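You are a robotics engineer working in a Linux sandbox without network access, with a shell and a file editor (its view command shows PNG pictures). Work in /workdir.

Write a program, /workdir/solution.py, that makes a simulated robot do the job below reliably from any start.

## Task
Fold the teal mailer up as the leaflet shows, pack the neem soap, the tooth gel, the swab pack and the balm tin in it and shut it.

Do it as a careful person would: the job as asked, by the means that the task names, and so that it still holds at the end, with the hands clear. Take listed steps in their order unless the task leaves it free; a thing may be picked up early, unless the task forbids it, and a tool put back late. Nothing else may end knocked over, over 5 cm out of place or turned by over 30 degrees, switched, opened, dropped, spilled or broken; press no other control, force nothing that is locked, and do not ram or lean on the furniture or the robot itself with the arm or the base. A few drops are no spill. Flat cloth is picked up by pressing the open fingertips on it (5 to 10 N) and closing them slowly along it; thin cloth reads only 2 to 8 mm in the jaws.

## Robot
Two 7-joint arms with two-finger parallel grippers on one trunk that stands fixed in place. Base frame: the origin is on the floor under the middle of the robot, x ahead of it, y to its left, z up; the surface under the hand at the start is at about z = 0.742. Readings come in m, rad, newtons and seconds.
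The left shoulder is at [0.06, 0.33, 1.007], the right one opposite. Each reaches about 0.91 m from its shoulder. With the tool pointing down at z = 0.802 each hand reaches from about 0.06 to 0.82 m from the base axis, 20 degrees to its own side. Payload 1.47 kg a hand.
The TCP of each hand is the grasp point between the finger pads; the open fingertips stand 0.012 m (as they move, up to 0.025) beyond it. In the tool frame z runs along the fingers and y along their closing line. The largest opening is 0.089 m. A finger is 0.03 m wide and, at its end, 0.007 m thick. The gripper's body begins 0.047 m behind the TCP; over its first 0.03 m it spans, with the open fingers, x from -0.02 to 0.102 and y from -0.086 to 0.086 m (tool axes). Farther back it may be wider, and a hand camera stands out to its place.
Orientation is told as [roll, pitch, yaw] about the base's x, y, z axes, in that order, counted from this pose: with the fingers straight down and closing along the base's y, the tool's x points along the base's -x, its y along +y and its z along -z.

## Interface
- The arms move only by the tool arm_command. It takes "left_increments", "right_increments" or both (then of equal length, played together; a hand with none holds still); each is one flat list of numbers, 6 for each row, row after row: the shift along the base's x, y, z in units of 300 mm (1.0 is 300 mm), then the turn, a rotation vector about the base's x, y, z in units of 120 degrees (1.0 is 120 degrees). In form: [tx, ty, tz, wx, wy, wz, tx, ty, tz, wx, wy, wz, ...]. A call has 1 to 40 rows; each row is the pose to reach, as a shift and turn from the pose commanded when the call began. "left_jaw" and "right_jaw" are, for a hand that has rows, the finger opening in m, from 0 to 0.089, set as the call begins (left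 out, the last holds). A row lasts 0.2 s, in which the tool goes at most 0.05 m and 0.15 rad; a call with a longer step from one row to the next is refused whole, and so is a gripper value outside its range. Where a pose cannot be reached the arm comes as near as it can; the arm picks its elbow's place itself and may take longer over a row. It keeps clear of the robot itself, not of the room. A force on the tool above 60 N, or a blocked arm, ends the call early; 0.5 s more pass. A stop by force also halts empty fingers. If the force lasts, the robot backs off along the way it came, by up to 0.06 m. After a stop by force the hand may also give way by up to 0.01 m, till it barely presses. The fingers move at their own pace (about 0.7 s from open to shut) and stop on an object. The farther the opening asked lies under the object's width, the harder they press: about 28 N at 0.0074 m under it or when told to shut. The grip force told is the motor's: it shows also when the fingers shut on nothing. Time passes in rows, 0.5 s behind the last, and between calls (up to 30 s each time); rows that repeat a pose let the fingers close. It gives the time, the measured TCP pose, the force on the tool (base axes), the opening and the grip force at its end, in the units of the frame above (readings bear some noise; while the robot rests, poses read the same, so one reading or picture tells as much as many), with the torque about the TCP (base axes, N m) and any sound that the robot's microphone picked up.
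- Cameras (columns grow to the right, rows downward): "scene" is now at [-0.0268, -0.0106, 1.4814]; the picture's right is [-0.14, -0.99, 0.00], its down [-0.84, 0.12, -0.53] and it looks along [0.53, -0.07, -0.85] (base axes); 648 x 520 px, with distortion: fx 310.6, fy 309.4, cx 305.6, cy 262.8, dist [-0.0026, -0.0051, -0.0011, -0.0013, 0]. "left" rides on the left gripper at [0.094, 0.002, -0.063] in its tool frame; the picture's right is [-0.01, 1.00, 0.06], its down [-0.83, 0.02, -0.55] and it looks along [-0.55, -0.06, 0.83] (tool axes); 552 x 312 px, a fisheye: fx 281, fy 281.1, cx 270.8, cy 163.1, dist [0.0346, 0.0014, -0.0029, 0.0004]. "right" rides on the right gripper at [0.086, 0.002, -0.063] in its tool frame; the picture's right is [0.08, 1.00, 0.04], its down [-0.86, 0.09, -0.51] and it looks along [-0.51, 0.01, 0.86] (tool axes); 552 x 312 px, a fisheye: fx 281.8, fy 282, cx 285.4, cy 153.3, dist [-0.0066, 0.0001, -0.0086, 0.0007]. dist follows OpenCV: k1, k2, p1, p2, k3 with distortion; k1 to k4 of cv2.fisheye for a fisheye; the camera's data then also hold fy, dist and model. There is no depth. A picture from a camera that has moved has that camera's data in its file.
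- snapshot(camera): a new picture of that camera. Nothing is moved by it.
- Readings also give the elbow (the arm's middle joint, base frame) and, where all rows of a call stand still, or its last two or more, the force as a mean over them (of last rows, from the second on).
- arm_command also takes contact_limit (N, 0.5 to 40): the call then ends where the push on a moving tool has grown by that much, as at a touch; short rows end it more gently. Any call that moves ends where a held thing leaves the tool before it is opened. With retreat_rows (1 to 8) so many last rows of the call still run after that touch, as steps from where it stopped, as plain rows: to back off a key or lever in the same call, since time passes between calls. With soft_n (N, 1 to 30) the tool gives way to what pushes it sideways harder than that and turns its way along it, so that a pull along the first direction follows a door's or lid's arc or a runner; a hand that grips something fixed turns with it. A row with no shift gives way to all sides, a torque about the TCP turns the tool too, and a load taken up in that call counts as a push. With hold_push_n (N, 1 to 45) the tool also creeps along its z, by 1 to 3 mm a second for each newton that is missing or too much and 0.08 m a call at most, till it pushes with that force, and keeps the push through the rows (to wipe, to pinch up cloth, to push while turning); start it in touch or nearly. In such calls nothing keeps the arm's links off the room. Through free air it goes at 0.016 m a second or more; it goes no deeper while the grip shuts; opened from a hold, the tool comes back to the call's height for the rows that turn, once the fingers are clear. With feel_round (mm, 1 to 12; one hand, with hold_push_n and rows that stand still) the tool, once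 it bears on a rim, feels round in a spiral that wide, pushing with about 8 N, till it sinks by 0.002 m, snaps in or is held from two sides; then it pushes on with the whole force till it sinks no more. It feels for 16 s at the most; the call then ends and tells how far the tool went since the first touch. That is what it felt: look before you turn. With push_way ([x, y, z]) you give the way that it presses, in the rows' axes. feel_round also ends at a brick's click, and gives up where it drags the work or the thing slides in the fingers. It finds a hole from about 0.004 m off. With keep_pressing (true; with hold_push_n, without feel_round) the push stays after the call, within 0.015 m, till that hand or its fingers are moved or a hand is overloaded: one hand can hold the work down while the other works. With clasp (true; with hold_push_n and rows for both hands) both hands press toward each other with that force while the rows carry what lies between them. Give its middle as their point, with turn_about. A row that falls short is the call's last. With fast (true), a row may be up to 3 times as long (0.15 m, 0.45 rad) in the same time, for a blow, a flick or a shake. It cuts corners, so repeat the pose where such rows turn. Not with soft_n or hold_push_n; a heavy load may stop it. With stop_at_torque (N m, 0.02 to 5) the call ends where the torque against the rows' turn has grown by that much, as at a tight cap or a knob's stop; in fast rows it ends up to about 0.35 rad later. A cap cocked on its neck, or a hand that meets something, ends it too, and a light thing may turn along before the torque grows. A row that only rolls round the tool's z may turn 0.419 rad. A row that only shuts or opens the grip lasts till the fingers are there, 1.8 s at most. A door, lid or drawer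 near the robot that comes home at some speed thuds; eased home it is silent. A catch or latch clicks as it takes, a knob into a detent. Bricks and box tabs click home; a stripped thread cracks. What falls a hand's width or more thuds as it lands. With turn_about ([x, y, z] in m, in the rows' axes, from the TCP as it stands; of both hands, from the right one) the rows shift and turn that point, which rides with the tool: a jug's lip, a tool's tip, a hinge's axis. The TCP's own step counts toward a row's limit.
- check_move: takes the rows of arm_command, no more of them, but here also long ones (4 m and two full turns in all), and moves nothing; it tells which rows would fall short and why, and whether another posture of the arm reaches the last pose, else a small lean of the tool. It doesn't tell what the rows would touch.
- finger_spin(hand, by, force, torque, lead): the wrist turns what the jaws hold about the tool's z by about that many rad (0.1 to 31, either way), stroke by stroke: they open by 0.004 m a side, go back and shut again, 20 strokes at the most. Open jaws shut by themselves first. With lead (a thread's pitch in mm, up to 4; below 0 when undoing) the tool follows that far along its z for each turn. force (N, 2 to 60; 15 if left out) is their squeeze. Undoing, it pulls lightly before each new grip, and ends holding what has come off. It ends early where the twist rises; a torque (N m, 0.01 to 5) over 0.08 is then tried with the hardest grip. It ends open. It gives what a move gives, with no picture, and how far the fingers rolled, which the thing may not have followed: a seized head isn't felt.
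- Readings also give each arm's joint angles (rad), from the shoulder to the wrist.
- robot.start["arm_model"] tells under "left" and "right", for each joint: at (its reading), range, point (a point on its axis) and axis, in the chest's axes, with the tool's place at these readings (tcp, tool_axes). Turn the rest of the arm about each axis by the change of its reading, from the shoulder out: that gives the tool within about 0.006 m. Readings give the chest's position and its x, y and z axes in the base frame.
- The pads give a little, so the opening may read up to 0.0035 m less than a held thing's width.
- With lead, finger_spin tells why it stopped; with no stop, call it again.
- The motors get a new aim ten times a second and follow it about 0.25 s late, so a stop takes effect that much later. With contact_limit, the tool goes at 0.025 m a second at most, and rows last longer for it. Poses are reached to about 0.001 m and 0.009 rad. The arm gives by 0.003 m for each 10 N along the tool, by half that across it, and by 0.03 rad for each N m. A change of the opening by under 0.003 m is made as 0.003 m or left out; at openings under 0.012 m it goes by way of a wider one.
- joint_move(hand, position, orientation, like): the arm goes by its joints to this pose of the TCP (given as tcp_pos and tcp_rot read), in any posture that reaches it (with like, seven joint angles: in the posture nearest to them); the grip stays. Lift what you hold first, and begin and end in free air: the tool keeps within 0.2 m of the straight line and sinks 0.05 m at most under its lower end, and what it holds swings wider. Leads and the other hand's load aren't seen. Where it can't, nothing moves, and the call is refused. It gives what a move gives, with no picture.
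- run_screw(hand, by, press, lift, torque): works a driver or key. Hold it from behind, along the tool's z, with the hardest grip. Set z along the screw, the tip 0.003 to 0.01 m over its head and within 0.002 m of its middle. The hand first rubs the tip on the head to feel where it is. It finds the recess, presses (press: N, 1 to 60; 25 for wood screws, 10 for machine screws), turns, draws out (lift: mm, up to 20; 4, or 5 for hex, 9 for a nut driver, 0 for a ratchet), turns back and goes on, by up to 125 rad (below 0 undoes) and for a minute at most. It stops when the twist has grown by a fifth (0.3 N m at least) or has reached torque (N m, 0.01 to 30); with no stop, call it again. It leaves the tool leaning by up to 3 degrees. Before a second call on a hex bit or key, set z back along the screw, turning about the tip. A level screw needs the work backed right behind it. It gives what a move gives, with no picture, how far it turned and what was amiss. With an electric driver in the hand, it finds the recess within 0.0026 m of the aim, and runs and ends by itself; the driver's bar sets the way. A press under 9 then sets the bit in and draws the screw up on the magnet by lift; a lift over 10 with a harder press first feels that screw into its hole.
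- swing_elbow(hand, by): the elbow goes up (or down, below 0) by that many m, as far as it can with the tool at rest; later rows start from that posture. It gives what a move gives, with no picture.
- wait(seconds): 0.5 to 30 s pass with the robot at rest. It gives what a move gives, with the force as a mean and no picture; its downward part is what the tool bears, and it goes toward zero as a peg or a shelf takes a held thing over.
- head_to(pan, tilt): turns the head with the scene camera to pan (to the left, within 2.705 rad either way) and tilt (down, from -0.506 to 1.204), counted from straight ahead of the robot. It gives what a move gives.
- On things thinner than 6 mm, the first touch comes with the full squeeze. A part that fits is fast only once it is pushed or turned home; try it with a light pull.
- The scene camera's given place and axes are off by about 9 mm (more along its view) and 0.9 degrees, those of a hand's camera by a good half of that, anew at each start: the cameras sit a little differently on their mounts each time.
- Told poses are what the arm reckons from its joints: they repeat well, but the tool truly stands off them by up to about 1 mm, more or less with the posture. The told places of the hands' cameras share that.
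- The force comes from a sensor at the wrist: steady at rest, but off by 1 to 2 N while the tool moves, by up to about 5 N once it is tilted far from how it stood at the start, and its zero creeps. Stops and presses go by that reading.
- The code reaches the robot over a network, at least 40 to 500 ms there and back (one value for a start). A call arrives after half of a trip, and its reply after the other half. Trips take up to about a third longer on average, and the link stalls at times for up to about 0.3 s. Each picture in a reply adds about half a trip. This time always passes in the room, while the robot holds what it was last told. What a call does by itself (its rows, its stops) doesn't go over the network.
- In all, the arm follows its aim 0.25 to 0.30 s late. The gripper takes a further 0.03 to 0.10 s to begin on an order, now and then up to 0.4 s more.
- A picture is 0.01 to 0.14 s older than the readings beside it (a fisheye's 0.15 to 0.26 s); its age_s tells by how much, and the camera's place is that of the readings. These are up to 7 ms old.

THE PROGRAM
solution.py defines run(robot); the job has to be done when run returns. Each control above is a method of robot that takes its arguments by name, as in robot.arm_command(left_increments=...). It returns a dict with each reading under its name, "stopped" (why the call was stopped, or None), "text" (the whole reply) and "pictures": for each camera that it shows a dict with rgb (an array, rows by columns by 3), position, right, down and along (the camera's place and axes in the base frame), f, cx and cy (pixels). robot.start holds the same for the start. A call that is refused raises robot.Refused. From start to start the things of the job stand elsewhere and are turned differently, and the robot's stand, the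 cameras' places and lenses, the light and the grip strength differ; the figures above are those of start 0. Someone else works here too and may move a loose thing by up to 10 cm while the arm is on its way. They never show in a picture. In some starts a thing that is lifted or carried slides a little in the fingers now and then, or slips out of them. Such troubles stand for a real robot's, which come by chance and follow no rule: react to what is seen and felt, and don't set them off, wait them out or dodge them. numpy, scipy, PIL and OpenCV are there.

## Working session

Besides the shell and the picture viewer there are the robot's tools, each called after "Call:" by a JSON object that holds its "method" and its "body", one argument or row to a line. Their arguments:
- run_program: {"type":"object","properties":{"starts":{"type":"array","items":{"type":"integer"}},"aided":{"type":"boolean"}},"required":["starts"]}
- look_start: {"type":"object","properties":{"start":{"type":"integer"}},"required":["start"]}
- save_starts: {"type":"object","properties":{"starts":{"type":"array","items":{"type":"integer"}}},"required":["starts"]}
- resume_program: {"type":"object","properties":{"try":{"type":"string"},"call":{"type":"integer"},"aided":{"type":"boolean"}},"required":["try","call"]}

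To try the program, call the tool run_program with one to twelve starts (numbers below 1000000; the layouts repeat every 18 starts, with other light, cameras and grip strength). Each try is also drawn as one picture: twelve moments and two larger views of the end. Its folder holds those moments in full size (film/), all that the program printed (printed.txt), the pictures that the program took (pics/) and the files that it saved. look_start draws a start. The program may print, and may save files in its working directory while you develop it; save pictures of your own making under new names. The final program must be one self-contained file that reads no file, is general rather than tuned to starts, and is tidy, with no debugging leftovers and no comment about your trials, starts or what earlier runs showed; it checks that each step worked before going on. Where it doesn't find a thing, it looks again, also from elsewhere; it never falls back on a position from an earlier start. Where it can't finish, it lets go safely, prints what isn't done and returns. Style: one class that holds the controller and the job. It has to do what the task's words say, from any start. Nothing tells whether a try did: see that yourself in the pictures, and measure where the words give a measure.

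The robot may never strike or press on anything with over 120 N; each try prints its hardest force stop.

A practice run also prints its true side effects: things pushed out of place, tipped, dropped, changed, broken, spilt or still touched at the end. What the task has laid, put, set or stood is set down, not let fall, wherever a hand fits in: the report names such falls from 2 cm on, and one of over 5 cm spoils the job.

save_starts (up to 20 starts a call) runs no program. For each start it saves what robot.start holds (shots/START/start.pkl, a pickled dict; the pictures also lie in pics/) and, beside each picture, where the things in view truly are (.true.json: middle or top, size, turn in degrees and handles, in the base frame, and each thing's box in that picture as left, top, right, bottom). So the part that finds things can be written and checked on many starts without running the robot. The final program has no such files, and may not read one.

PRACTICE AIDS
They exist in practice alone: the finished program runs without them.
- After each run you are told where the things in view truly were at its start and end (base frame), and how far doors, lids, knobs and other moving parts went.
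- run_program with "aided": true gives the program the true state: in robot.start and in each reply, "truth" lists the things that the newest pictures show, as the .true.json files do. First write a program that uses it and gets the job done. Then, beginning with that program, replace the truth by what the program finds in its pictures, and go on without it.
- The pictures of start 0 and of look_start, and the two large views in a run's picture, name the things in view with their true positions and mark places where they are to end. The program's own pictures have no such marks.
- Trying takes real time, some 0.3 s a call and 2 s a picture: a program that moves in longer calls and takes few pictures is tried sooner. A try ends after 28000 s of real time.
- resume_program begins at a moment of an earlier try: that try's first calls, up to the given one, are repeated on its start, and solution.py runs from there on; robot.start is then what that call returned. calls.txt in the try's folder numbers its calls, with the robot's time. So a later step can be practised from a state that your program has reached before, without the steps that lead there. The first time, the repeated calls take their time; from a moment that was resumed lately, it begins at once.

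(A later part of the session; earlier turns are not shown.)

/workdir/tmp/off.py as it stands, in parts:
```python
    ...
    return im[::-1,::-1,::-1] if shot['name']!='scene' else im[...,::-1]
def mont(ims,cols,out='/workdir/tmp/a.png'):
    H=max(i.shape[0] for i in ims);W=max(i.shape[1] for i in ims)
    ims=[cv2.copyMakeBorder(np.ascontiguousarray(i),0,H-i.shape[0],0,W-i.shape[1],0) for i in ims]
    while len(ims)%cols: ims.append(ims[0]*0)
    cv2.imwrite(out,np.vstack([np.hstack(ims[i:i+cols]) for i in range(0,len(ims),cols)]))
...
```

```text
truly, at the start (base frame, m): teal mailer middle [0.469, -0.039, 0.742], turned 88.0 degrees; neem soap middle [0.455, 0.294, 0.75], turned -30.0 degrees; teal mailer inside top [0.465, -0.039, 0.743], turned 88.0 degrees; tooth gel middle [0.391, -0.293, 0.75], turned -124.0 degrees; swab pack middle [0.336, -0.252, 0.749], turned 68.0 degrees; balm tin middle [0.501, 0.23, 0.749], turned 120.0 degrees; teal mailer left inner wall middle [0.463, -0.217, 0.742], turned to 0.0 degrees (shut 90.0, open 0.0); teal mailer left wall top middle [0.464, -0.19, 0.742], turned to 0.0 degrees (shut 90.0, open 0.0); teal mailer left outer wall middle [0.465, -0.162, 0.742], turned to -0.0 degrees (shut 90.0, open 0.0); teal mailer right inner wall middle [0.475, 0.139, 0.742], turned to 0.0 degrees (shut 90.0, open 0.0); teal mailer left back ear middle [0.39, -0.154, 0.742], turned to 0.0 degrees (shut 90.0, open 0.0); teal mailer right wall top middle [0.474, 0.112, 0.742], turned to 0.0 degrees (shut 90.0, open 0.0); teal mailer left front ear middle [0.541, -0.159, 0.742], turned to -0.0 degrees (shut 90.0, open 0.0); teal mailer right back ear middle [0.397, 0.081, 0.742], turned to 0.0 degrees (shut 90.0, open 0.0); teal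 mailer right outer wall middle [0.473, 0.084, 0.742], turned to -0.0 degrees (shut 90.0, open 0.0); teal mailer right lid wing middle [0.319, 0.07, 0.742], turned to 0.0 degrees (shut 90.0, open 0.0)
truly, at the end (base frame, m): teal mailer inside top [0.475, -0.001, 0.743], turned -90.0 degrees; teal mailer right wall top middle [0.471, -0.096, 0.791], turned to 91.8 degrees (shut 90.0, open 0.0); teal mailer left wall top middle [0.471, 0.094, 0.791], turned to 91.8 degrees (shut 90.0, open 0.0); teal mailer right outer wall middle [0.471, -0.1, 0.767], turned to 89.4 degrees (shut 90.0, open 0.0); teal mailer left outer wall middle [0.471, 0.097, 0.767], turned to 89.4 degrees (shut 90.0, open 0.0); teal mailer right inner wall middle [0.471, -0.092, 0.767], turned to 87.4 degrees (shut 90.0, open 0.0); teal mailer right lid wing middle [0.471, -0.088, 0.771], turned to 89.8 degrees (shut 90.0, open 0.0); teal mailer left inner wall middle [0.471, 0.09, 0.767], turned to 87.4 degrees (shut 90.0, open 0.0)
truly, parts that move: teal mailer left inner wall turns from 90 (shut) to 0 (open) degrees: 0 at the start, 0 to 108.4 on the way, 87.4 at the end; teal mailer left wall top turns from 90 (shut) to 0 (open) degrees: 0 at the start, -0.2 to 98.7 on the way, 91.8 at the end; teal mailer left outer wall turns from 90 (shut) to 0 (open) degrees: -0 at the start, -0 to 90.6 on the way, 89.4 at the end; teal mailer right inner wall turns from 90 (shut) to 0 (open) degrees: 0 at the start, 0 to 108.8 on the way, 87.4 at the end; teal mailer left back ear turns from 90 (shut) to 0 (open) degrees: 0 at the start, -61.4 to 158.6 on the way, 89.4 at the end; teal mailer right wall top turns from 90 (shut) to 0 (open) degrees: 0 at the start, -0.1 to 98.8 on the way, 91.8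 at the end; teal mailer left front ear turns from 90 (shut) to 0 (open) degrees: -0 at the start, -25.4 to 152.9 on the way, 89.4 at the end; teal mailer right back ear turns from 90 (shut) to 0 (open) degrees: 0 at the start, -61.4 to 158.3 on the way, 89.4 at the end
the jaws did not take the balm tin; trying again
stopped in row 6 (left hand): the held thing left the tool; the commanded pose is now the measured one; trying again
The mailer is folded, packed and shut.

start 304: the program ran to its end; ended at 1186 s after 639 calls; force stops 0; side effects: none; picture: runs/076_start304/film.png
truly, at the start (base frame, m): teal mailer middle [0.57, 0.068, 0.735], turned -100.0 degrees; neem soap middle [0.456, 0.369, 0.743], turned 65.0 degrees; teal mailer inside top [0.574, 0.068, 0.737], turned -100.0 degrees; tooth gel middle [0.424, 0.23, 0.744], turned -103.0 degrees; swab pack middle [0.59, -0.329, 0.743], turned -177.0 degrees; balm tin middle [0.573, -0.268, 0.743], turned -89.0 degrees; teal mailer right inner wall middle [0.541, -0.107, 0.735], turned to 0.0 degrees (shut 90.0, open 0.0); teal mailer right front ear middle [0.476, -0.035, 0.735], turned to -0.0 degrees (shut 90.0, open 0.0); teal mailer right wall top middle [0.545, -0.08, 0.735], turned to 0.0 degrees (shut 90.0, open 0.0); teal mailer right outer wall middle [0.55, -0.053, 0.735], turned to -0.0 degrees (shut 90.0, open 0.0); teal mailer left front ear middle [0.515, 0.197, 0.735], turned to -0.0 degrees (shut 90.0, open 0.0); teal mailer front wall middle [0.494, 0.081, 0.735], turned to -0.0 degrees (shut 90.0, open 0.0); teal mailer right back ear middle [0.625, -0.06, 0.735], turned to 0.0 degrees (shut 90.0, open 0.0); teal mailer left outer wall middle [0.591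, 0.19, 0.735], turned to -0.0 degrees (shut 90.0, open 0.0); teal mailer left wall top middle [0.595, 0.217, 0.735], turned to 0.0 degrees (shut 90.0, open 0.0); teal mailer left inner wall middle [0.6, 0.244, 0.735], turned to 0.0 degrees (shut 90.0, open 0.0)
truly, at the end (base frame, m): teal mailer inside top [0.475, -0.002, 0.737], turned -89.0 degrees; teal mailer right wall top middle [0.472, -0.097, 0.784], turned to 92.3 degrees (shut 90.0, open 0.0); teal mailer left wall top middle [0.47, 0.093, 0.784], turned to 92.3 degrees (shut 90.0, open 0.0); teal mailer right front ear middle [0.442, -0.097, 0.759], turned to 89.4 degrees (shut 90.0, open 0.0); teal mailer right outer wall middle [0.472, -0.1, 0.76], turned to 89.4 degrees (shut 90.0, open 0.0); teal mailer left outer wall middle [0.47, 0.097, 0.76], turned to 89.4 degrees (shut 90.0, open 0.0); teal mailer right inner wall middle [0.472, -0.093, 0.76], turned to 86.8 degrees (shut 90.0, open 0.0); teal mailer right lid wing middle [0.473, -0.088, 0.765], turned to 91.1 degrees (shut 90.0, open 0.0); teal mailer left inner wall middle [0.47, 0.09, 0.76], turned to 86.8 degrees (shut 90.0, open 0.0)
truly, parts that move: teal mailer right inner wall turns from 90 (shut) to 0 (open) degrees: 0 at the start, 0 to 108.8 on the way, 86.8 at the end; teal mailer right front ear turns from 90 (shut) to 0 (open) degrees: -0 at the start, -27.9 to 152.8 on the way, 89.4 at the end; teal mailer right wall top turns from 90 (shut) to 0 (open) degrees: 0 at the start, 0 to 98.3 on the way, 92.3 at the end; teal mailer right outer wall turns from 90 (shut) to 0 (open) degrees: -0 at the start, -0 to 90.6 on the way, 89.4 at the end; teal mailer left front ear turns from 90 (shut) to 0 (open) degrees: -0 at the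 start, -27.9 to 152.4 on the way, 89.4 at the end; teal mailer front wall turns from 90 (shut) to 0 (open) degrees: -0 at the start, -0 to 146.4 on the way, 89.3 at the end; teal mailer right back ear turns from 90 (shut) to 0 (open) degrees: 0 at the start, -61.9 to 156.1 on the way, 89.4 at the end; teal mailer left outer wall turns from 90 (shut) to 0 (open) degrees: -0 at the start, -0.1 to 90.6 on the way, 89.4 at the end
stopped in row 4 (right hand): the held thing left the tool; the commanded pose is now the measured one; trying again
The mailer is folded, packed and shut.

start 305: the program ran to its end; ended at 1396 s after 662 calls; force stops 0; side effects: none; picture: runs/076_start305/film.png
truly, at the start (base frame, m): teal mailer middle [0.644, -0.086, 0.74], turned 128.0 degrees; neem soap middle [0.653, 0.184, 0.747], turned -1.0 degrees; teal mailer inside top [0.64, -0.088, 0.741], turned 128.0 degrees; tooth gel middle [0.514, 0.241, 0.748], turned 102.0 degrees; swab pack middle [0.555, -0.335, 0.747], turned 150.0 degrees; balm tin middle [0.396, -0.44, 0.747], turned 50.0 degrees; teal mailer right inner wall middle [0.534, 0.054, 0.74], turned to 0.0 degrees (shut 90.0, open 0.0); teal mailer tuck flap middle [0.467, -0.224, 0.74], turned to -0.0 degrees (shut 90.0, open 0.0); teal mailer right wall top middle [0.55, 0.033, 0.74], turned to 0.0 degrees (shut 90.0, open 0.0); teal mailer lid middle [0.524, -0.18, 0.74], turned to -0.0 degrees (shut 90.0, open 0.0); teal mailer right outer wall middle [0.568, 0.011, 0.74], turned to -0.0 degrees (shut 90.0, open 0.0); teal mailer right lid wing middle [0.458, -0.098, 0.74], turned to 0.0 degrees (shut 90.0, open 0.0); teal mailer right back ear middle [0.511, -0.04, 0.74],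 turned to 0.0 degrees (shut 90.0, open 0.0); teal mailer right front ear middle [0.631, 0.053, 0.74], turned to -0.0 degrees (shut 90.0, open 0.0); teal mailer left lid wing middle [0.587, -0.263, 0.74], turned to 0.0 degrees (shut 90.0, open 0.0); teal mailer back wall middle [0.583, -0.133, 0.74], turned to -0.0 degrees (shut 90.0, open 0.0)
truly, at the end (base frame, m): teal mailer inside top [0.475, -0.002, 0.741], turned -89.0 degrees; teal mailer right wall top middle [0.473, -0.098, 0.789], turned to 90.7 degrees (shut 90.0, open 0.0); teal mailer left wall top middle [0.47, 0.093, 0.789], turned to 92.9 degrees (shut 90.0, open 0.0); teal mailer right outer wall middle [0.473, -0.101, 0.764], turned to 89.4 degrees (shut 90.0, open 0.0); teal mailer left outer wall middle [0.47, 0.096, 0.764], turned to 89.4 degrees (shut 90.0, open 0.0); teal mailer right inner wall middle [0.473, -0.094, 0.765], turned to 88.4 degrees (shut 90.0, open 0.0); teal mailer right lid wing middle [0.473, -0.088, 0.769], turned to 93.7 degrees (shut 90.0, open 0.0); teal mailer left inner wall middle [0.47, 0.089, 0.764], turned to 86.2 degrees (shut 90.0, open 0.0)
truly, parts that move: teal mailer right inner wall turns from 90 (shut) to 0 (open) degrees: 0 at the start, -0.1 to 109.8 on the way, 88.4 at the end; teal mailer tuck flap turns from 90 (shut) to 0 (open) degrees: -0 at the start, -0.1 to 111.1 on the way, 88.2 at the end; teal mailer right wall top turns from 90 (shut) to 0 (open) degrees: 0 at the start, 0 to 98.3 on the way, 90.7 at the end; teal mailer lid turns from 90 (shut) to 0 (open) degrees: -0 at the start, -3.2 to 91.5 on the way, 91.5 at the end; teal mailer right outer wall turns from 90 (shut) to 0 (open) degrees: -0 at the start, -0 to 90.6 on the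 way, 89.4 at the end; teal mailer right lid wing turns from 90 (shut) to 0 (open) degrees: 0 at the start, 0 to 157.3 on the way, 93.7 at the end; teal mailer right back ear turns from 90 (shut) to 0 (open) degrees: 0 at the start, -46.9 to 154.9 on the way, 89.4 at the end; teal mailer right front ear turns from 90 (shut) to 0 (open) degrees: -0 at the start, -24.4 to 154.7 on the way, 89.4 at the end
The mailer is folded, packed and shut.

start 306: the program ran to its end; ended at 1173 s after 650 calls; force stops 1, the hardest at 60 N; side effects: none; picture: runs/076_start306/film.png
truly, at the start (base frame, m): teal mailer middle [0.463, 0.013, 0.744], turned -100.0 degrees; neem soap middle [0.455, -0.401, 0.753], turned 117.0 degrees; teal mailer inside top [0.467, 0.012, 0.745], turned -100.0 degrees; tooth gel middle [0.404, 0.303, 0.753], turned -53.0 degrees; swab pack middle [0.54, -0.229, 0.751], turned -70.0 degrees; balm tin middle [0.566, 0.267, 0.752], turned 33.0 degrees; teal mailer right wall top middle [0.438, -0.136, 0.744], turned to 0.0 degrees (shut 90.0, open 0.0); teal mailer right inner wall middle [0.434, -0.163, 0.744], turned to 0.0 degrees (shut 90.0, open 0.0); teal mailer right outer wall middle [0.443, -0.109, 0.744], turned to 0.0 degrees (shut 90.0, open 0.0); teal mailer right back ear middle [0.518, -0.116, 0.744], turned to 0.0 degrees (shut 90.0, open 0.0); teal mailer right front ear middle [0.369, -0.091, 0.744], turned to -0.0 degrees (shut 90.0, open 0.0); teal mailer right lid wing middle [0.597, -0.116, 0.744], turned to 0.0 degrees (shut 90.0, open 0.0); teal mailer back wall middle [0.539, 0.0, 0.744], turned to -0.0 degrees (shut 90.0, open 0.0); teal mailer front wall middle [0.387, 0.025, 0.744],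 turned to 0.0 degrees (shut 90.0, open 0.0); teal mailer left front ear middle [0.408, 0.141, 0.744], turned to -0.0 degrees (shut 90.0, open 0.0); teal mailer left inner wall middle [0.492, 0.188, 0.744], turned to 0.0 degrees (shut 90.0, open 0.0)
truly, at the end (base frame, m): teal mailer middle [0.472, -0.003, 0.744], turned -89.0 degrees; teal mailer inside top [0.476, -0.003, 0.745], turned -89.0 degrees; teal mailer right wall top middle [0.473, -0.098, 0.793], turned to 92.5 degrees (shut 90.0, open 0.0); teal mailer left wall top middle [0.471, 0.092, 0.793], turned to 91.7 degrees (shut 90.0, open 0.0); teal mailer right outer wall middle [0.473, -0.102, 0.769], turned to 89.4 degrees (shut 90.0, open 0.0); teal mailer left outer wall middle [0.471, 0.095, 0.769], turned to 89.4 degrees (shut 90.0, open 0.0); teal mailer right inner wall middle [0.473, -0.095, 0.769], turned to 86.6 degrees (shut 90.0, open 0.0); teal mailer right lid wing middle [0.473, -0.09, 0.773], turned to 91.2 degrees (shut 90.0, open 0.0); teal mailer left inner wall middle [0.471, 0.088, 0.769], turned to 87.4 degrees (shut 90.0, open 0.0)
truly, parts that move: teal mailer right wall top turns from 90 (shut) to 0 (open) degrees: 0 at the start, 0 to 98.8 on the way, 92.5 at the end; teal mailer right inner wall turns from 90 (shut) to 0 (open) degrees: 0 at the start, 0 to 108.4 on the way, 86.6 at the end; teal mailer right outer wall turns from 90 (shut) to 0 (open) degrees: 0 at the start, 0 to 90.6 on the way, 89.4 at the end; teal mailer right back ear turns from 90 (shut) to 0 (open) degrees: 0 at the start, -64.8 to 155.2 on the way, 89.4 at the end; teal mailer right front ear turns from 90 (shut) to 0 (open) degrees: -0 at the start, -27.3 to 156 on the way, 89.4 at the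 end; teal mailer right lid wing turns from 90 (shut) to 0 (open) degrees: 0 at the start, 0 to 153.6 on the way, 91.2 at the end; teal mailer back wall turns from 90 (shut) to 0 (open) degrees: -0 at the start, -0 to 158.1 on the way, 91.1 at the end; teal mailer front wall turns from 90 (shut) to 0 (open) degrees: 0 at the start, 0 to 145.9 on the way, 89.4 at the end
stopped in row 4 (left hand): the force on the tool passed its limit at 60 N (the readings are from after the stop); the commanded pose is now the measured one; trying again
stopped in row 10 (left hand): the held thing left the tool; the commanded pose is now the measured one; trying again
The mailer is folded, packed and shut.

start 307: the program ran to its end; ended at 1309 s after 595 calls; force stops 0; side effects: none; picture: runs/076_start307/film.png
truly, at the start (base frame, m): teal mailer middle [0.515, -0.083, 0.744], turned -96.0 degrees; neem soap middle [0.551, 0.312, 0.753], turned 13.0 degrees; teal mailer inside top [0.519, -0.083, 0.746], turned -96.0 degrees; tooth gel middle [0.624, -0.301, 0.754], turned -57.0 degrees; swab pack middle [0.529, -0.41, 0.752], turned -88.0 degrees; balm tin middle [0.682, 0.104, 0.752], turned -160.0 degrees; teal mailer right inner wall middle [0.495, -0.26, 0.744], turned to 0.0 degrees (shut 90.0, open 0.0); teal mailer right wall top middle [0.498, -0.233, 0.744], turned to 0.0 degrees (shut 90.0, open 0.0); teal mailer right outer wall middle [0.501, -0.205, 0.744], turned to 0.0 degrees (shut 90.0, open 0.0); teal mailer right back ear middle [0.577, -0.208, 0.744], turned to 0.0 degrees (shut 90.0, open 0.0); teal mailer right front ear middle [0.427, -0.191, 0.744], turned to -0.0 degrees (shut 90.0, open 0.0); teal mailer left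 front ear middle [0.452, 0.042, 0.744], turned to -0.0 degrees (shut 90.0, open 0.0); teal mailer left inner wall middle [0.534, 0.094, 0.744], turned to 0.0 degrees (shut 90.0, open 0.0); teal mailer left wall top middle [0.531, 0.067, 0.744], turned to 0.0 degrees (shut 90.0, open 0.0); teal mailer left outer wall middle [0.528, 0.039, 0.744], turned to 0.0 degrees (shut 90.0, open 0.0); teal mailer right lid wing middle [0.656, -0.203, 0.744], turned to 0.0 degrees (shut 90.0, open 0.0)
truly, at the end (base frame, m): teal mailer middle [0.473, 0.0, 0.744], turned -89.0 degrees; teal mailer left wall top middle [0.472, 0.095, 0.793], turned to 92.4 degrees (shut 90.0, open 0.0); teal mailer right wall top middle [0.475, -0.095, 0.793], turned to 91.9 degrees (shut 90.0, open 0.0); teal mailer right front ear middle [0.445, -0.096, 0.768], turned to 89.4 degrees (shut 90.0, open 0.0); teal mailer left outer wall middle [0.472, 0.099, 0.769], turned to 89.4 degrees (shut 90.0, open 0.0); teal mailer right outer wall middle [0.475, -0.099, 0.769], turned to 89.4 degrees (shut 90.0, open 0.0); teal mailer left inner wall middle [0.472, 0.091, 0.769], turned to 86.8 degrees (shut 90.0, open 0.0); teal mailer right inner wall middle [0.475, -0.091, 0.769], turned to 87.3 degrees (shut 90.0, open 0.0)
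truly, parts that move: teal mailer right inner wall turns from 90 (shut) to 0 (open) degrees: 0 at the start, 0 to 109.3 on the way, 87.3 at the end; teal mailer right wall top turns from 90 (shut) to 0 (open) degrees: 0 at the start, 0 to 98.3 on the way, 91.9 at the end; teal mailer right outer wall turns from 90 (shut) to 0 (open) degrees: 0 at the start, 0 to 90.6 on the way, 89.4 at the end; teal mailer right back ear turns from 90 (shut) to 0 (open) degrees: 0 at the start, -51.8 to 156.3 on the way, 89.4 at the end; teal mailer right front ear turns from 90 (shut) to 0 (open) degrees: -0 at the start, -22.5 to 152.7 on the way, 89.4 at the end; teal mailer left front ear turns from 90 (shut) to 0 (open) degrees: -0 at the start, -22.5 to 155.1 on the way, 89.4 at the end; teal mailer left inner wall turns from 90 (shut) to 0 (open) degrees: 0 at the start, 0 to 108.2 on the way, 86.8 at the end; teal mailer left wall top turns from 90 (shut) to 0 (open) degrees: 0 at the start, -0.2 to 98.1 on the way, 92.4 at the end
The mailer is folded, packed and shut.

start 308: the program ran to its end; ended at 1273 s after 608 calls; force stops 0; side effects: none; picture: runs/076_start308/film.png
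truly, at the start (base frame, m): teal mailer middle [0.529, 0.01, 0.75], turned -106.0 degrees; neem soap middle [0.625, 0.394, 0.759], turned 14.0 degrees; teal mailer inside top [0.532, 0.008, 0.752], turned -106.0 degrees; tooth gel middle [0.676, -0.256, 0.759], turned 121.0 degrees; swab pack middle [0.662, 0.295, 0.758], turned 154.0 degrees; balm tin middle [0.746, -0.18, 0.758], turned -5.0 degrees; teal mailer left front ear middle [0.489, 0.144, 0.75], turned to -0.0 degrees (shut 90.0, open 0.0); teal mailer left inner wall middle [0.579, 0.18, 0.75], turned to 0.0 degrees (shut 90.0, open 0.0); teal mailer left wall top middle [0.571, 0.154, 0.75], turned to 0.0 degrees (shut 90.0, open 0.0); teal mailer left outer wall middle [0.563, 0.128, 0.75], turned to -0.0 degrees (shut 90.0, open 0.0); teal mailer front wall middle [0.455, 0.031, 0.75], turned to -0.0 degrees (shut 90.0, open 0.0); teal mailer left back ear middle [0.634, 0.101, 0.75], turned to 0.0 degrees (shut 90.0, open 0.0); teal mailer back wall middle [0.603, -0.012, 0.75], turned to -0.0 degrees (shut 90.0, open 0.0); teal mailer left lid wing middle [0.705, 0.067, 0.75], turned to 0.0 degrees (shut 90.0, open 0.0); teal mailer right front ear middle [0.423, -0.082, 0.75], turned to -0.0 degrees (shut 90.0, open 0.0); teal mailer lid middle [0.675, -0.033, 0.75], turned to -0.0 degrees (shut 90.0, open 0.0)
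truly, at the end (base frame, m): teal mailer middle [0.469, -0.002, 0.75], turned -89.0 degrees; teal mailer inside top [0.473, -0.002, 0.752], turned -89.0 degrees; teal mailer right wall top middle [0.47, -0.098, 0.799], turned to 92.0 degrees (shut 90.0, open 0.0); teal mailer left wall top middle [0.467, 0.093, 0.799], turned to 92.3 degrees (shut 90.0, open 0.0); teal mailer right front ear middle [0.44, -0.098, 0.774], turned to 89.4 degrees (shut 90.0, open 0.0); teal mailer right outer wall middle [0.471, -0.101, 0.775], turned to 89.4 degrees (shut 90.0, open 0.0); teal mailer left outer wall middle [0.467, 0.096, 0.775], turned to 89.4 degrees (shut 90.0, open 0.0); teal mailer right inner wall middle [0.47, -0.094, 0.775], turned to 87.1 degrees (shut 90.0, open 0.0); teal mailer right lid wing middle [0.471, -0.09, 0.78], turned to 88.7 degrees (shut 90.0, open 0.0); teal mailer left inner wall middle [0.467, 0.089, 0.775], turned to 86.9 degrees (shut 90.0, open 0.0)
truly, parts that move: teal mailer left front ear turns from 90 (shut) to 0 (open) degrees: -0 at the start, -27.9 to 153.7 on the way, 89.4 at the end; teal mailer left inner wall turns from 90 (shut) to 0 (open) degrees: 0 at the start, 0 to 108.5 on the way, 86.9 at the end; teal mailer left wall top turns from 90 (shut) to 0 (open) degrees: 0 at the start, -0.2 to 98.2 on the way, 92.3 at the end; teal mailer left outer wall turns from 90 (shut) to 0 (open) degrees: -0 at the start, -0 to 90.6 on the way, 89.4 at the end; teal mailer front wall turns from 90 (shut) to 0 (open) degrees: -0 at the start, -0.1 to 146.2 on the way, 89.2 at the end; teal mailer left back ear turns from 90 (shut) to 0 (open) degrees: 0 at the start, -59.4 to 156.8 on the way, 89.5 at the end; teal mailer back wall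 turns from 90 (shut) to 0 (open) degrees: -0 at the start, -0 to 156.3 on the way, 91.1 at the end; teal mailer left lid wing turns from 90 (shut) to 0 (open) degrees: 0 at the start, 0 to 155.2 on the way, 92.2 at the end
The mailer is folded, packed and shut.

start 309: the program ran to its end; ended at 1107 s after 577 calls; force stops 0; side effects: none; picture: runs/076_start309/film.png
truly, at the start (base frame, m): teal mailer middle [0.452, 0.055, 0.734], turned -78.0 degrees; neem soap middle [0.404, -0.347, 0.742], turned 142.0 degrees; teal mailer inside top [0.456, 0.056, 0.736], turned -78.0 degrees; tooth gel middle [0.389, -0.229, 0.743], turned 40.0 degrees; swab pack middle [0.589, 0.31, 0.742], turned -95.0 degrees; balm tin middle [0.431, 0.344, 0.742], turned 116.0 degrees; teal mailer left inner wall middle [0.414, 0.229, 0.734], turned to 0.0 degrees (shut 90.0, open 0.0); teal mailer left wall top middle [0.419, 0.202, 0.734], turned to 0.0 degrees (shut 90.0, open 0.0); teal mailer left outer wall middle [0.425, 0.175, 0.734], turned to 0.0 degrees (shut 90.0, open 0.0); teal mailer left back ear middle [0.501, 0.186, 0.734], turned to 0.0 degrees (shut 90.0, open 0.0); teal mailer left front ear middle [0.353, 0.154, 0.734], turned to -0.0 degrees (shut 90.0, open 0.0); teal mailer left lid wing middle [0.579, 0.19, 0.734], turned to 0.0 degrees (shut 90.0, open 0.0); teal mailer right inner wall middle [0.49, -0.119, 0.734], turned to 0.0 degrees (shut 90.0, open 0.0); teal mailer right wall top middle [0.484, -0.092, 0.734], turned to 0.0 degrees (shut 90.0, open 0.0); teal mailer right front ear middle [0.403, -0.076, 0.734], turned to -0.0 degrees (shut 90.0, open 0.0); teal mailer right outer wall middle [0.478, -0.065, 0.734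], turned to -0.0 degrees (shut 90.0, open 0.0)
truly, at the end (base frame, m): teal mailer middle [0.478, -0.032, 0.734], turned -96.0 degrees; neem soap middle [0.51, 0.008, 0.745], turned -96.0 degrees; teal mailer inside top [0.482, -0.032, 0.736], turned -96.0 degrees; tooth gel middle [0.52, -0.332, 0.743], turned 39.0 degrees; swab pack middle [0.505, -0.07, 0.745], turned 83.0 degrees; balm tin middle [0.458, 0.178, 0.742], turned -10.0 degrees; teal mailer right lid wing middle [0.52, -0.141, 0.836], turned to 0.1 degrees (shut 90.0, open 0.0); teal mailer right wall top middle [0.468, -0.126, 0.783], turned to 91.0 degrees (shut 90.0, open 0.0); teal mailer right front ear middle [0.438, -0.123, 0.758], turned to 89.4 degrees (shut 90.0, open 0.0); teal mailer right outer wall middle [0.468, -0.13, 0.759], turned to 89.4 degrees (shut 90.0, open 0.0); teal mailer right inner wall middle [0.469, -0.122, 0.759], turned to 88.1 degrees (shut 90.0, open 0.0); teal mailer tuck flap middle [0.531, -0.037, 0.906], turned to -0.3 degrees (shut 90.0, open 0.0); teal mailer left lid wing middle [0.541, 0.067, 0.836], turned to 1.4 degrees (shut 90.0, open 0.0); teal mailer left wall top middle [0.488, 0.063, 0.784], turned to 90.2 degrees (shut 90.0, open 0.0); teal mailer left outer wall middle [0.488, 0.066, 0.759], turned to 89.4 degrees (shut 90.0, open 0.0); teal mailer lid middle [0.531, -0.037, 0.834], turned to -0.7 degrees (shut 90.0, open 0.0)
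truly, parts that move: teal mailer left inner wall turns from 90 (shut) to 0 (open) degrees: 0 at the start, 0 to 109.6 on the way, 89 at the end; teal mailer left wall top turns from 90 (shut) to 0 (open) degrees: 0 at the start, -0.2 to 98.6 on the way, 90.2 at the end; teal mailer left outer wall turns from 90 (shut) to 0 (open) degrees: 0 at the start, -0.1 to 90.6 on the way, 89.4 at the end; teal mailer left back ear turns from 90 (shut) to 0 (open) degrees: 0 at the start, -71.4 to 157.9 on the way, 89.4 at the end; teal mailer left front ear turns from 90 (shut) to 0 (open) degrees: -0 at the start, -26.5 to 152.5 on the way, 89.4 at the end; teal mailer left lid wing turns from 90 (shut) to 0 (open) degrees: 0 at the start, -1.5 to 1.4 on the way, 1.4 at the end; teal mailer right inner wall turns from 90 (shut) to 0 (open) degrees: 0 at the start, 0 to 108.2 on the way, 88.1 at the end; teal mailer right wall top turns from 90 (shut) to 0 (open) degrees: 0 at the start, 0 to 98.7 on the way, 91 at the end
the right wall did not lock; trying again
stopped in row 9 (left hand): the held thing left the tool; the commanded pose is now the measured one; trying again
the mailer has moved; trying again
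the mailer has moved; trying again
the mailer has moved; trying again
Stopped: stopped in row 10 (left hand): the held thing left the tool; the commanded pose is now the measured one.  Not done: packing the balm tin, packing the tooth gel, folding the tuck flap, folding the right wing, folding the left wing, shutting the lid, taking the hands away.

start 310: the program ran to its end; ended at 1442 s after 780 calls; force stops 0; side effects: none; picture: runs/076_start310/film.png
truly, at the start (base frame, m): teal mailer middle [0.47, 0.182, 0.736], turned -113.0 degrees; neem soap middle [0.35, 0.383, 0.744], turned 89.0 degrees; teal mailer inside top [0.474, 0.181, 0.738], turned -113.0 degrees; tooth gel middle [0.529, 0.421, 0.745], turned -54.0 degrees; swab pack middle [0.599, -0.207, 0.744], turned -73.0 degrees; balm tin middle [0.551, -0.117, 0.744], turned -9.0 degrees; teal mailer right inner wall middle [0.401, 0.018, 0.736], turned to 0.0 degrees (shut 90.0, open 0.0); teal mailer right back ear middle [0.494, 0.045, 0.736], turned to 0.0 degrees (shut 90.0, open 0.0); teal mailer right wall top middle [0.411, 0.043, 0.736], turned to 0.0 degrees (shut 90.0, open 0.0); teal mailer right outer wall middle [0.422, 0.069, 0.736], turned to 0.0 degrees (shut 90.0, open 0.0); teal mailer right lid wing middle [0.571, 0.026, 0.736], turned to 0.0 degrees (shut 90.0, open 0.0); teal mailer right front ear middle [0.355, 0.104, 0.736], turned to -0.0 degrees (shut 90.0, open 0.0); teal mailer left front ear middle [0.446, 0.32, 0.736], turned to -0.0 degrees (shut 90.0, open 0.0); teal mailer back wall middle [0.541, 0.152, 0.736], turned to -0.0 degrees (shut 90.0, open 0.0); teal mailer left inner wall middle [0.54, 0.346, 0.736], turned to 0.0 degrees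 (shut 90.0, open 0.0); teal mailer left wall top middle [0.529, 0.321, 0.736], turned to 0.0 degrees (shut 90.0, open 0.0)
truly, at the end (base frame, m): teal mailer middle [0.471, 0.0, 0.736], turned -85.0 degrees; neem soap middle [0.498, 0.043, 0.747], turned -85.0 degrees; teal mailer inside top [0.475, 0.0, 0.738], turned -85.0 degrees; tooth gel middle [0.456, 0.03, 0.748], turned -91.0 degrees; swab pack middle [0.507, -0.046, 0.747], turned 95.0 degrees; balm tin middle [0.464, -0.058, 0.747], turned 102.0 degrees; teal mailer left lid wing middle [0.464, 0.086, 0.803], turned to 91.0 degrees (shut 90.0, open 0.0); teal mailer left wall top middle [0.464, 0.095, 0.785], turned to 92.1 degrees (shut 90.0, open 0.0); teal mailer right lid wing middle [0.478, -0.087, 0.803], turned to 90.4 degrees (shut 90.0, open 0.0); teal mailer right wall top middle [0.479, -0.095, 0.785], turned to 92.1 degrees (shut 90.0, open 0.0); teal mailer left outer wall middle [0.463, 0.098, 0.761], turned to 89.4 degrees (shut 90.0, open 0.0); teal mailer right outer wall middle [0.479, -0.098, 0.761], turned to 89.4 degrees (shut 90.0, open 0.0); teal mailer right inner wall middle [0.479, -0.091, 0.761], turned to 87.0 degrees (shut 90.0, open 0.0); teal mailer tuck flap middle [0.422, -0.004, 0.838], turned to 60.1 degrees (shut 90.0, open 0.0)
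truly, parts that move: teal mailer right inner wall turns from 90 (shut) to 0 (open) degrees: 0 at the start, 0 to 109.5 on the way, 87 at the end; teal mailer right back ear turns from 90 (shut) to 0 (open) degrees: 0 at the start, -40.7 to 157.1 on the way, 89.4 at the end; teal mailer right wall top turns from 90 (shut) to 0 (open) degrees: 0 at the start, 0 to 98.4 on the way, 92.1 at the end; teal mailer right outer wall turns from 90 (shut) to 0 (open) degrees: 0 at the start, 0 to 90.6 on the way, 89.4 at the end; teal mailer right lid wing turns from 90 (shut) to 0 (open) degrees: 0 at the start, 0 to 153.7 on the way, 90.4 at the end; teal mailer right front ear turns from 90 (shut) to 0 (open) degrees: -0 at the start, -27.9 to 152.5 on the way, 89.4 at the end; teal mailer left front ear turns from 90 (shut) to 0 (open) degrees: -0 at the start, -27.9 to 154.4 on the way, 89.4 at the end; teal mailer back wall turns from 90 (shut) to 0 (open) degrees: -0 at the start, -0 to 151.6 on the way, 91.2 at the end
the lid does not stay shut; trying again
the lid does not stay shut; trying again
the lid does not stay shut; trying again
the lid does not stay shut; trying again
Stopped: the lid does not stay shut.  Not done: shutting the lid, taking the hands away.

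start 311: the program ran to its end; ended at 1314 s after 633 calls; force stops 0; side effects: none; picture: runs/076_start311/film.png
truly, at the start (base frame, m): teal mailer middle [0.532, 0.162, 0.747], turned 99.0 degrees; neem soap middle [0.429, 0.418, 0.755], turned -14.0 degrees; teal mailer inside top [0.528, 0.161, 0.748], turned 99.0 degrees; tooth gel middle [0.574, -0.222, 0.754], turned 90.0 degrees; swab pack middle [0.556, 0.424, 0.755], turned 175.0 degrees; balm tin middle [0.459, -0.089, 0.754], turned 12.0 degrees; teal mailer right lid wing middle [0.364, 0.24, 0.747], turned to 0.0 degrees (shut 90.0, open 0.0); teal mailer right back ear middle [0.438, 0.266, 0.747], turned to 0.0 degrees (shut 90.0, open 0.0); teal mailer lid middle [0.382, 0.137, 0.747], turned to -0.0 degrees (shut 90.0, open 0.0); teal mailer right outer wall middle [0.512, 0.283, 0.747], turned to -0.0 degrees (shut 90.0, open 0.0); teal mailer right wall top middle [0.508, 0.311, 0.747], turned to 0.0 degrees (shut 90.0, open 0.0); teal mailer back wall middle [0.456, 0.15, 0.747], turned to -0.0 degrees (shut 90.0, open 0.0); teal mailer right inner wall middle [0.503, 0.338, 0.747], turned to 0.0 degrees (shut 90.0, open 0.0); teal mailer left lid wing middle [0.397, 0.034, 0.747], turned to 0.0 degrees (shut 90.0, open 0.0); teal mailer tuck flap middle [0.311, 0.126, 0.747], turned to -0.0 degrees (shut 90.0, open 0.0); teal mailer left back ear middle [0.476, 0.034, 0.747], turned to 0.0 degrees (shut 90.0, open 0.0)
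truly, at the end (base frame, m): teal mailer middle [0.472, -0.002, 0.747], turned -89.0 degrees; teal mailer inside top [0.476, -0.002, 0.748], turned -89.0 degrees; teal mailer right wall top middle [0.474, -0.097, 0.796], turned to 93.3 degrees (shut 90.0, open 0.0); teal mailer left wall top middle [0.469, 0.093, 0.796], turned to 92.5 degrees (shut 90.0, open 0.0); teal mailer right outer wall middle [0.474, -0.1, 0.771], turned to 89.4 degrees (shut 90.0, open 0.0); teal mailer left outer wall middle [0.469, 0.097, 0.771], turned to 89.4 degrees (shut 90.0, open 0.0); teal mailer right inner wall middle [0.474, -0.093, 0.771], turned to 85.9 degrees (shut 90.0, open 0.0); teal mailer right lid wing middle [0.474, -0.089, 0.776], turned to 89.6 degrees (shut 90.0, open 0.0); teal mailer left inner wall middle [0.47, 0.09, 0.771], turned to 86.7 degrees (shut 90.0, open 0.0)
truly, parts that move: teal mailer right lid wing turns from 90 (shut) to 0 (open) degrees: 0 at the start, 0 to 151.9 on the way, 89.6 at the end; teal mailer right back ear turns from 90 (shut) to 0 (open) degrees: 0 at the start, -58.8 to 153.8 on the way, 89.4 at the end; teal mailer lid turns from 90 (shut) to 0 (open) degrees: -0 at the start, -3.3 to 91.5 on the way, 91.5 at the end; teal mailer right outer wall turns from 90 (shut) to 0 (open) degrees: -0 at the start, -0 to 90.6 on the way, 89.4 at the end; teal mailer right wall top turns from 90 (shut) to 0 (open) degrees: 0 at the start, 0 to 98.8 on the way, 93.3 at the end; teal mailer back wall turns from 90 (shut) to 0 (open) degrees: -0 at the start, -0 to 156.2 on the way, 91.1 at the end; teal mailer right inner wall turns from 90 (shut) to 0 (open) degrees: 0 at the start, 0 to 100.4 on the way, 85.9 at the end; teal mailer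 left lid wing turns from 90 (shut) to 0 (open) degrees: 0 at the start, 0 to 154.6 on the way, 91.2 at the end
The mailer is folded, packed and shut.
```

```bash
cd /workdir; ls runs/076_start309/pics | grep png | tail -32 | tr '\n' ' '; echo; ls runs/076_start310/pics | grep png | tail -75 | tr '\n' ' '; echo; ls runs/076_start309/film runs/076_start310/film | tr '\n' ' '; grep -v "arm_command$\|snapshot$\|joint_move$" runs/076_start306/calls.txt | head; sed -n 74,145p src/i_shut.py
```

```text
478_scene.png 481_left.png 489_scene.png 490_left.png 498_scene.png 499_scene.png 502_left.png 505_left.png 508_left.png 516_scene.png 523_scene.png 526_scene.png 530_scene.png 534_scene.png 536_scene.png 539_left.png 542_left.png 550_scene.png 557_scene.png 560_scene.png 564_scene.png 568_scene.png 570_scene.png 573_left.png 581_scene.png 587_scene.png 590_scene.png 594_scene.png 598_scene.png 600_scene.png 603_left.png 611_scene.png 
460_right.png 469_scene.png 470_right.png 479_right.png 482_scene.png 483_scene.png 486_left.png 506_scene.png 507_left.png 516_left.png 521_scene.png 522_right.png 523_left.png 526_scene.png 530_scene.png 547_scene.png 548_right.png 549_left.png 552_scene.png 556_scene.png 576_scene.png 577_right.png 578_left.png 581_scene.png 585_scene.png 605_scene.png 606_right.png 607_left.png 611_scene.png 612_right.png 613_left.png 616_scene.png 627_scene.png 628_right.png 629_left.png 634_scene.png 649_scene.png 650_right.png 651_left.png 661_scene.png 662_right.png 663_left.png 668_scene.png 683_scene.png 684_right.png 685_left.png 695_scene.png 696_right.png 697_left.png 702_scene.png 708_scene.png 709_right.png 710_left.png 715_scene.png 730_scene.png 731_right.png 732_left.png 742_scene.png 743_right.png 744_left.png 749_scene.png 764_scene.png 765_right.png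 766_left.png 776_scene.png 777_right.png 778_left.png 783_scene.png 789_scene.png 790_right.png 791_left.png 796_scene.png 811_scene.png 812_right.png 813_left.png 
runs/076_start309/film: 00_0s.png 01_118s.png 02_330s.png 03_497s.png 04_721s.png 05_810s.png 06_890s.png 07_957s.png 08_1014s.png 09_1055s.png 10_1073s.png 11_1107s.png  runs/076_start310/film: 00_0s.png 01_154s.png 02_392s.png 03_631s.png 04_765s.png 05_924s.png 06_1030s.png 07_1131s.png 08_1211s.png 09_1291s.png 10_1369s.png 11_1442s.png 3 6.2 s head_to
        self.inspect({"lid": self.angles["lid"]})

    def on_lid(self, angle, radius=LID - 1.5):
        """The upright right hand on the lid when that is folded by this angle."""
        c, n = cos_sin(angle)
        return self.at(0, END - 2.5 - radius * n, RIM + radius * c, opening=40)

    def over_lid(self):
        self.go(RIGHT, pose(100 * Z) @ self.aim[RIGHT], jaw=40)
        self.swing(RIGHT, self.shifted(self.on_lid(0, 170), u=150))
        self.locate()
        self.go(RIGHT, self.on_lid(0, 170))

    def lower_lid(self):
        """Break the lid's crease, pressing on its top edge so that the mailer is not shoved; False if a wing catches."""
        start = 5 * int(max(self.angles["lid"], 0) / 5)
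        self.over_lid()
        self.go(RIGHT, self.on_lid(start, 125))
        self.go(RIGHT, self.on_lid(start), step=5, hold=1)
        free = not self.go(RIGHT, *map(self.on_lid, range(start + 5, 81, 5)), touch=12)
        if free:
            self.go(RIGHT, hold=DWELL)
            self.go(RIGHT, *map(self.on_lid, range(70, 29, -10)))
        self.go(RIGHT, self.on_lid(30, 150), self.shifted(self.on_lid(30, 150), u=200))
        return free

    def ease_off_lid(self):
        """A lid that is let go suddenly jumps open."""
        self.go(RIGHT, pose(28 * Z) @ self.aim[RIGHT], step=1)
        self.withdraw(RIGHT, pose(62 * Z) @ self.aim[RIGHT])

    def tuck_lid(self):
        """With the left hand behind the mailer, bend the flap in and steer it behind the front wall."""
        def backstop(u, gap, z):
            return self.at(u, END + gap, z, yaw=180, lean=(-18, 27), opening=56, spot=-FINGER_HALF * U)

        def over_crease(angle, along, lean=47.5, gap=0, opening=50):
            """The rear fingertip on the lid, this far from its hinge, and the front one on the flap."""
            return (self.box @ about((0, END, RIM), max(angle, start) * U)
                    @ tool(0, END + 1.5 + gap, RIM + along, yaw=-90, lean=(0, lean), opening=opening, spot=opening / 2 * V))

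        start = self.angles["lid"]
        self.come_in(LEFT, backstop(-160, 30, 60), backstop(0, 25, 40), jaw=56, step=25)
        self.go(LEFT, backstop(0, 3, 33), step=8, hold=1)
        self.swing(RIGHT, self.shifted(over_crease(start, 95, gap=8), u=200, z=50))
        self.confirm_place()
        self.go(RIGHT, self.shifted(over_crease(start, 95, gap=8), z=50), over_crease(start, 95, gap=8), jaw=50)
        self.go(RIGHT, over_crease(start, 74, gap=2), step=8, hold=1)
        self.go(RIGHT, over_crease(55, 66), over_crease(60, 56), over_crease(62, 51), over_crease(72, 51), step=3, hold=1)
        if self.opening(RIGHT) > 54:
            raise RuntimeError("the tuck flap catches on the front wall")
        # The front finger rises over the wall before the jaws open, or it would drag the mailer along.
        for angle, lean, opening in ((73, 62, 50), (75, 69, 56), (77, 76, 62), (79, 84, 68)):
            self.go(RIGHT, over_crease(angle, 51, lean, opening=opening), jaw=opening, step=3, hold=1)
        self.go(RIGHT, over_crease(94, 51, 100, opening=68), step=4, hold=DWELL)
        self.ease_off_lid()
        self.withdraw(LEFT, backstop(0, 25, 45), backstop(-160, 30, 60))

    def press_lid(self):
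        self.over_lid()
        self.go(RIGHT, pose(65 * Z) @ self.on_lid(90, 76))
        self.go(RIGHT, pose(-12 * Z) @ self.on_lid(90, 76), step=3, touch=8)
        self.go(RIGHT, hold=DWELL)
        if self.fingertips(RIGHT)[2] > self.table + RIM + 4:
            raise RuntimeError("the lid does not go down all the way")
        self.ease_off_lid()

    def side_view(self, s):
        """The pose in which a hand's camera hangs low and sees the lid in profile."""
        return self.at(210 * s, 0, 115, yaw=90 * s, lean=(50 * s, 0))

    def shut_lid(self):
```

```bash
cd /workdir/tmp && cat > pm.py <<'E'
import sys,cv2,numpy as np,glob
# pm.py run cols n1 n2 ... : montage of saved pictures
run,cols=sys.argv[1],int(sys.argv[2]); ims=[]
for n in sys.argv[3:]:
    f=glob.glob(f'/workdir/runs/{run}/pics/{int(n):03d}_*.png')[0]; im=cv2.imread(f)
    im=cv2.resize(im[165:345,160:440],(485,312),interpolation=cv2.INTER_CUBIC) if 'scene' in f else np.ascontiguousarray(im[::-1,::-1][:,33:518])
    im=(255*(im/255.)**0.75).astype(np.uint8); cv2.putText(im,n,(5,20),0,.7,(0,255,255),2); ims.append(im)
while len(ims)%cols: ims.append(ims[0]*0)
cv2.imwrite('/workdir/tmp/a.png',np.vstack([np.hstack(ims[i:i+cols]) for i in range(0,len(ims),cols)]))
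E
python3 pm.py 076_start309 3 499 516 523 526 534 536 550 557 611; cp a.png b.png;  python3 pm.py 076_start310 3 516 627 628 634 649 650 651 683 684
```

```text
(no output)
```

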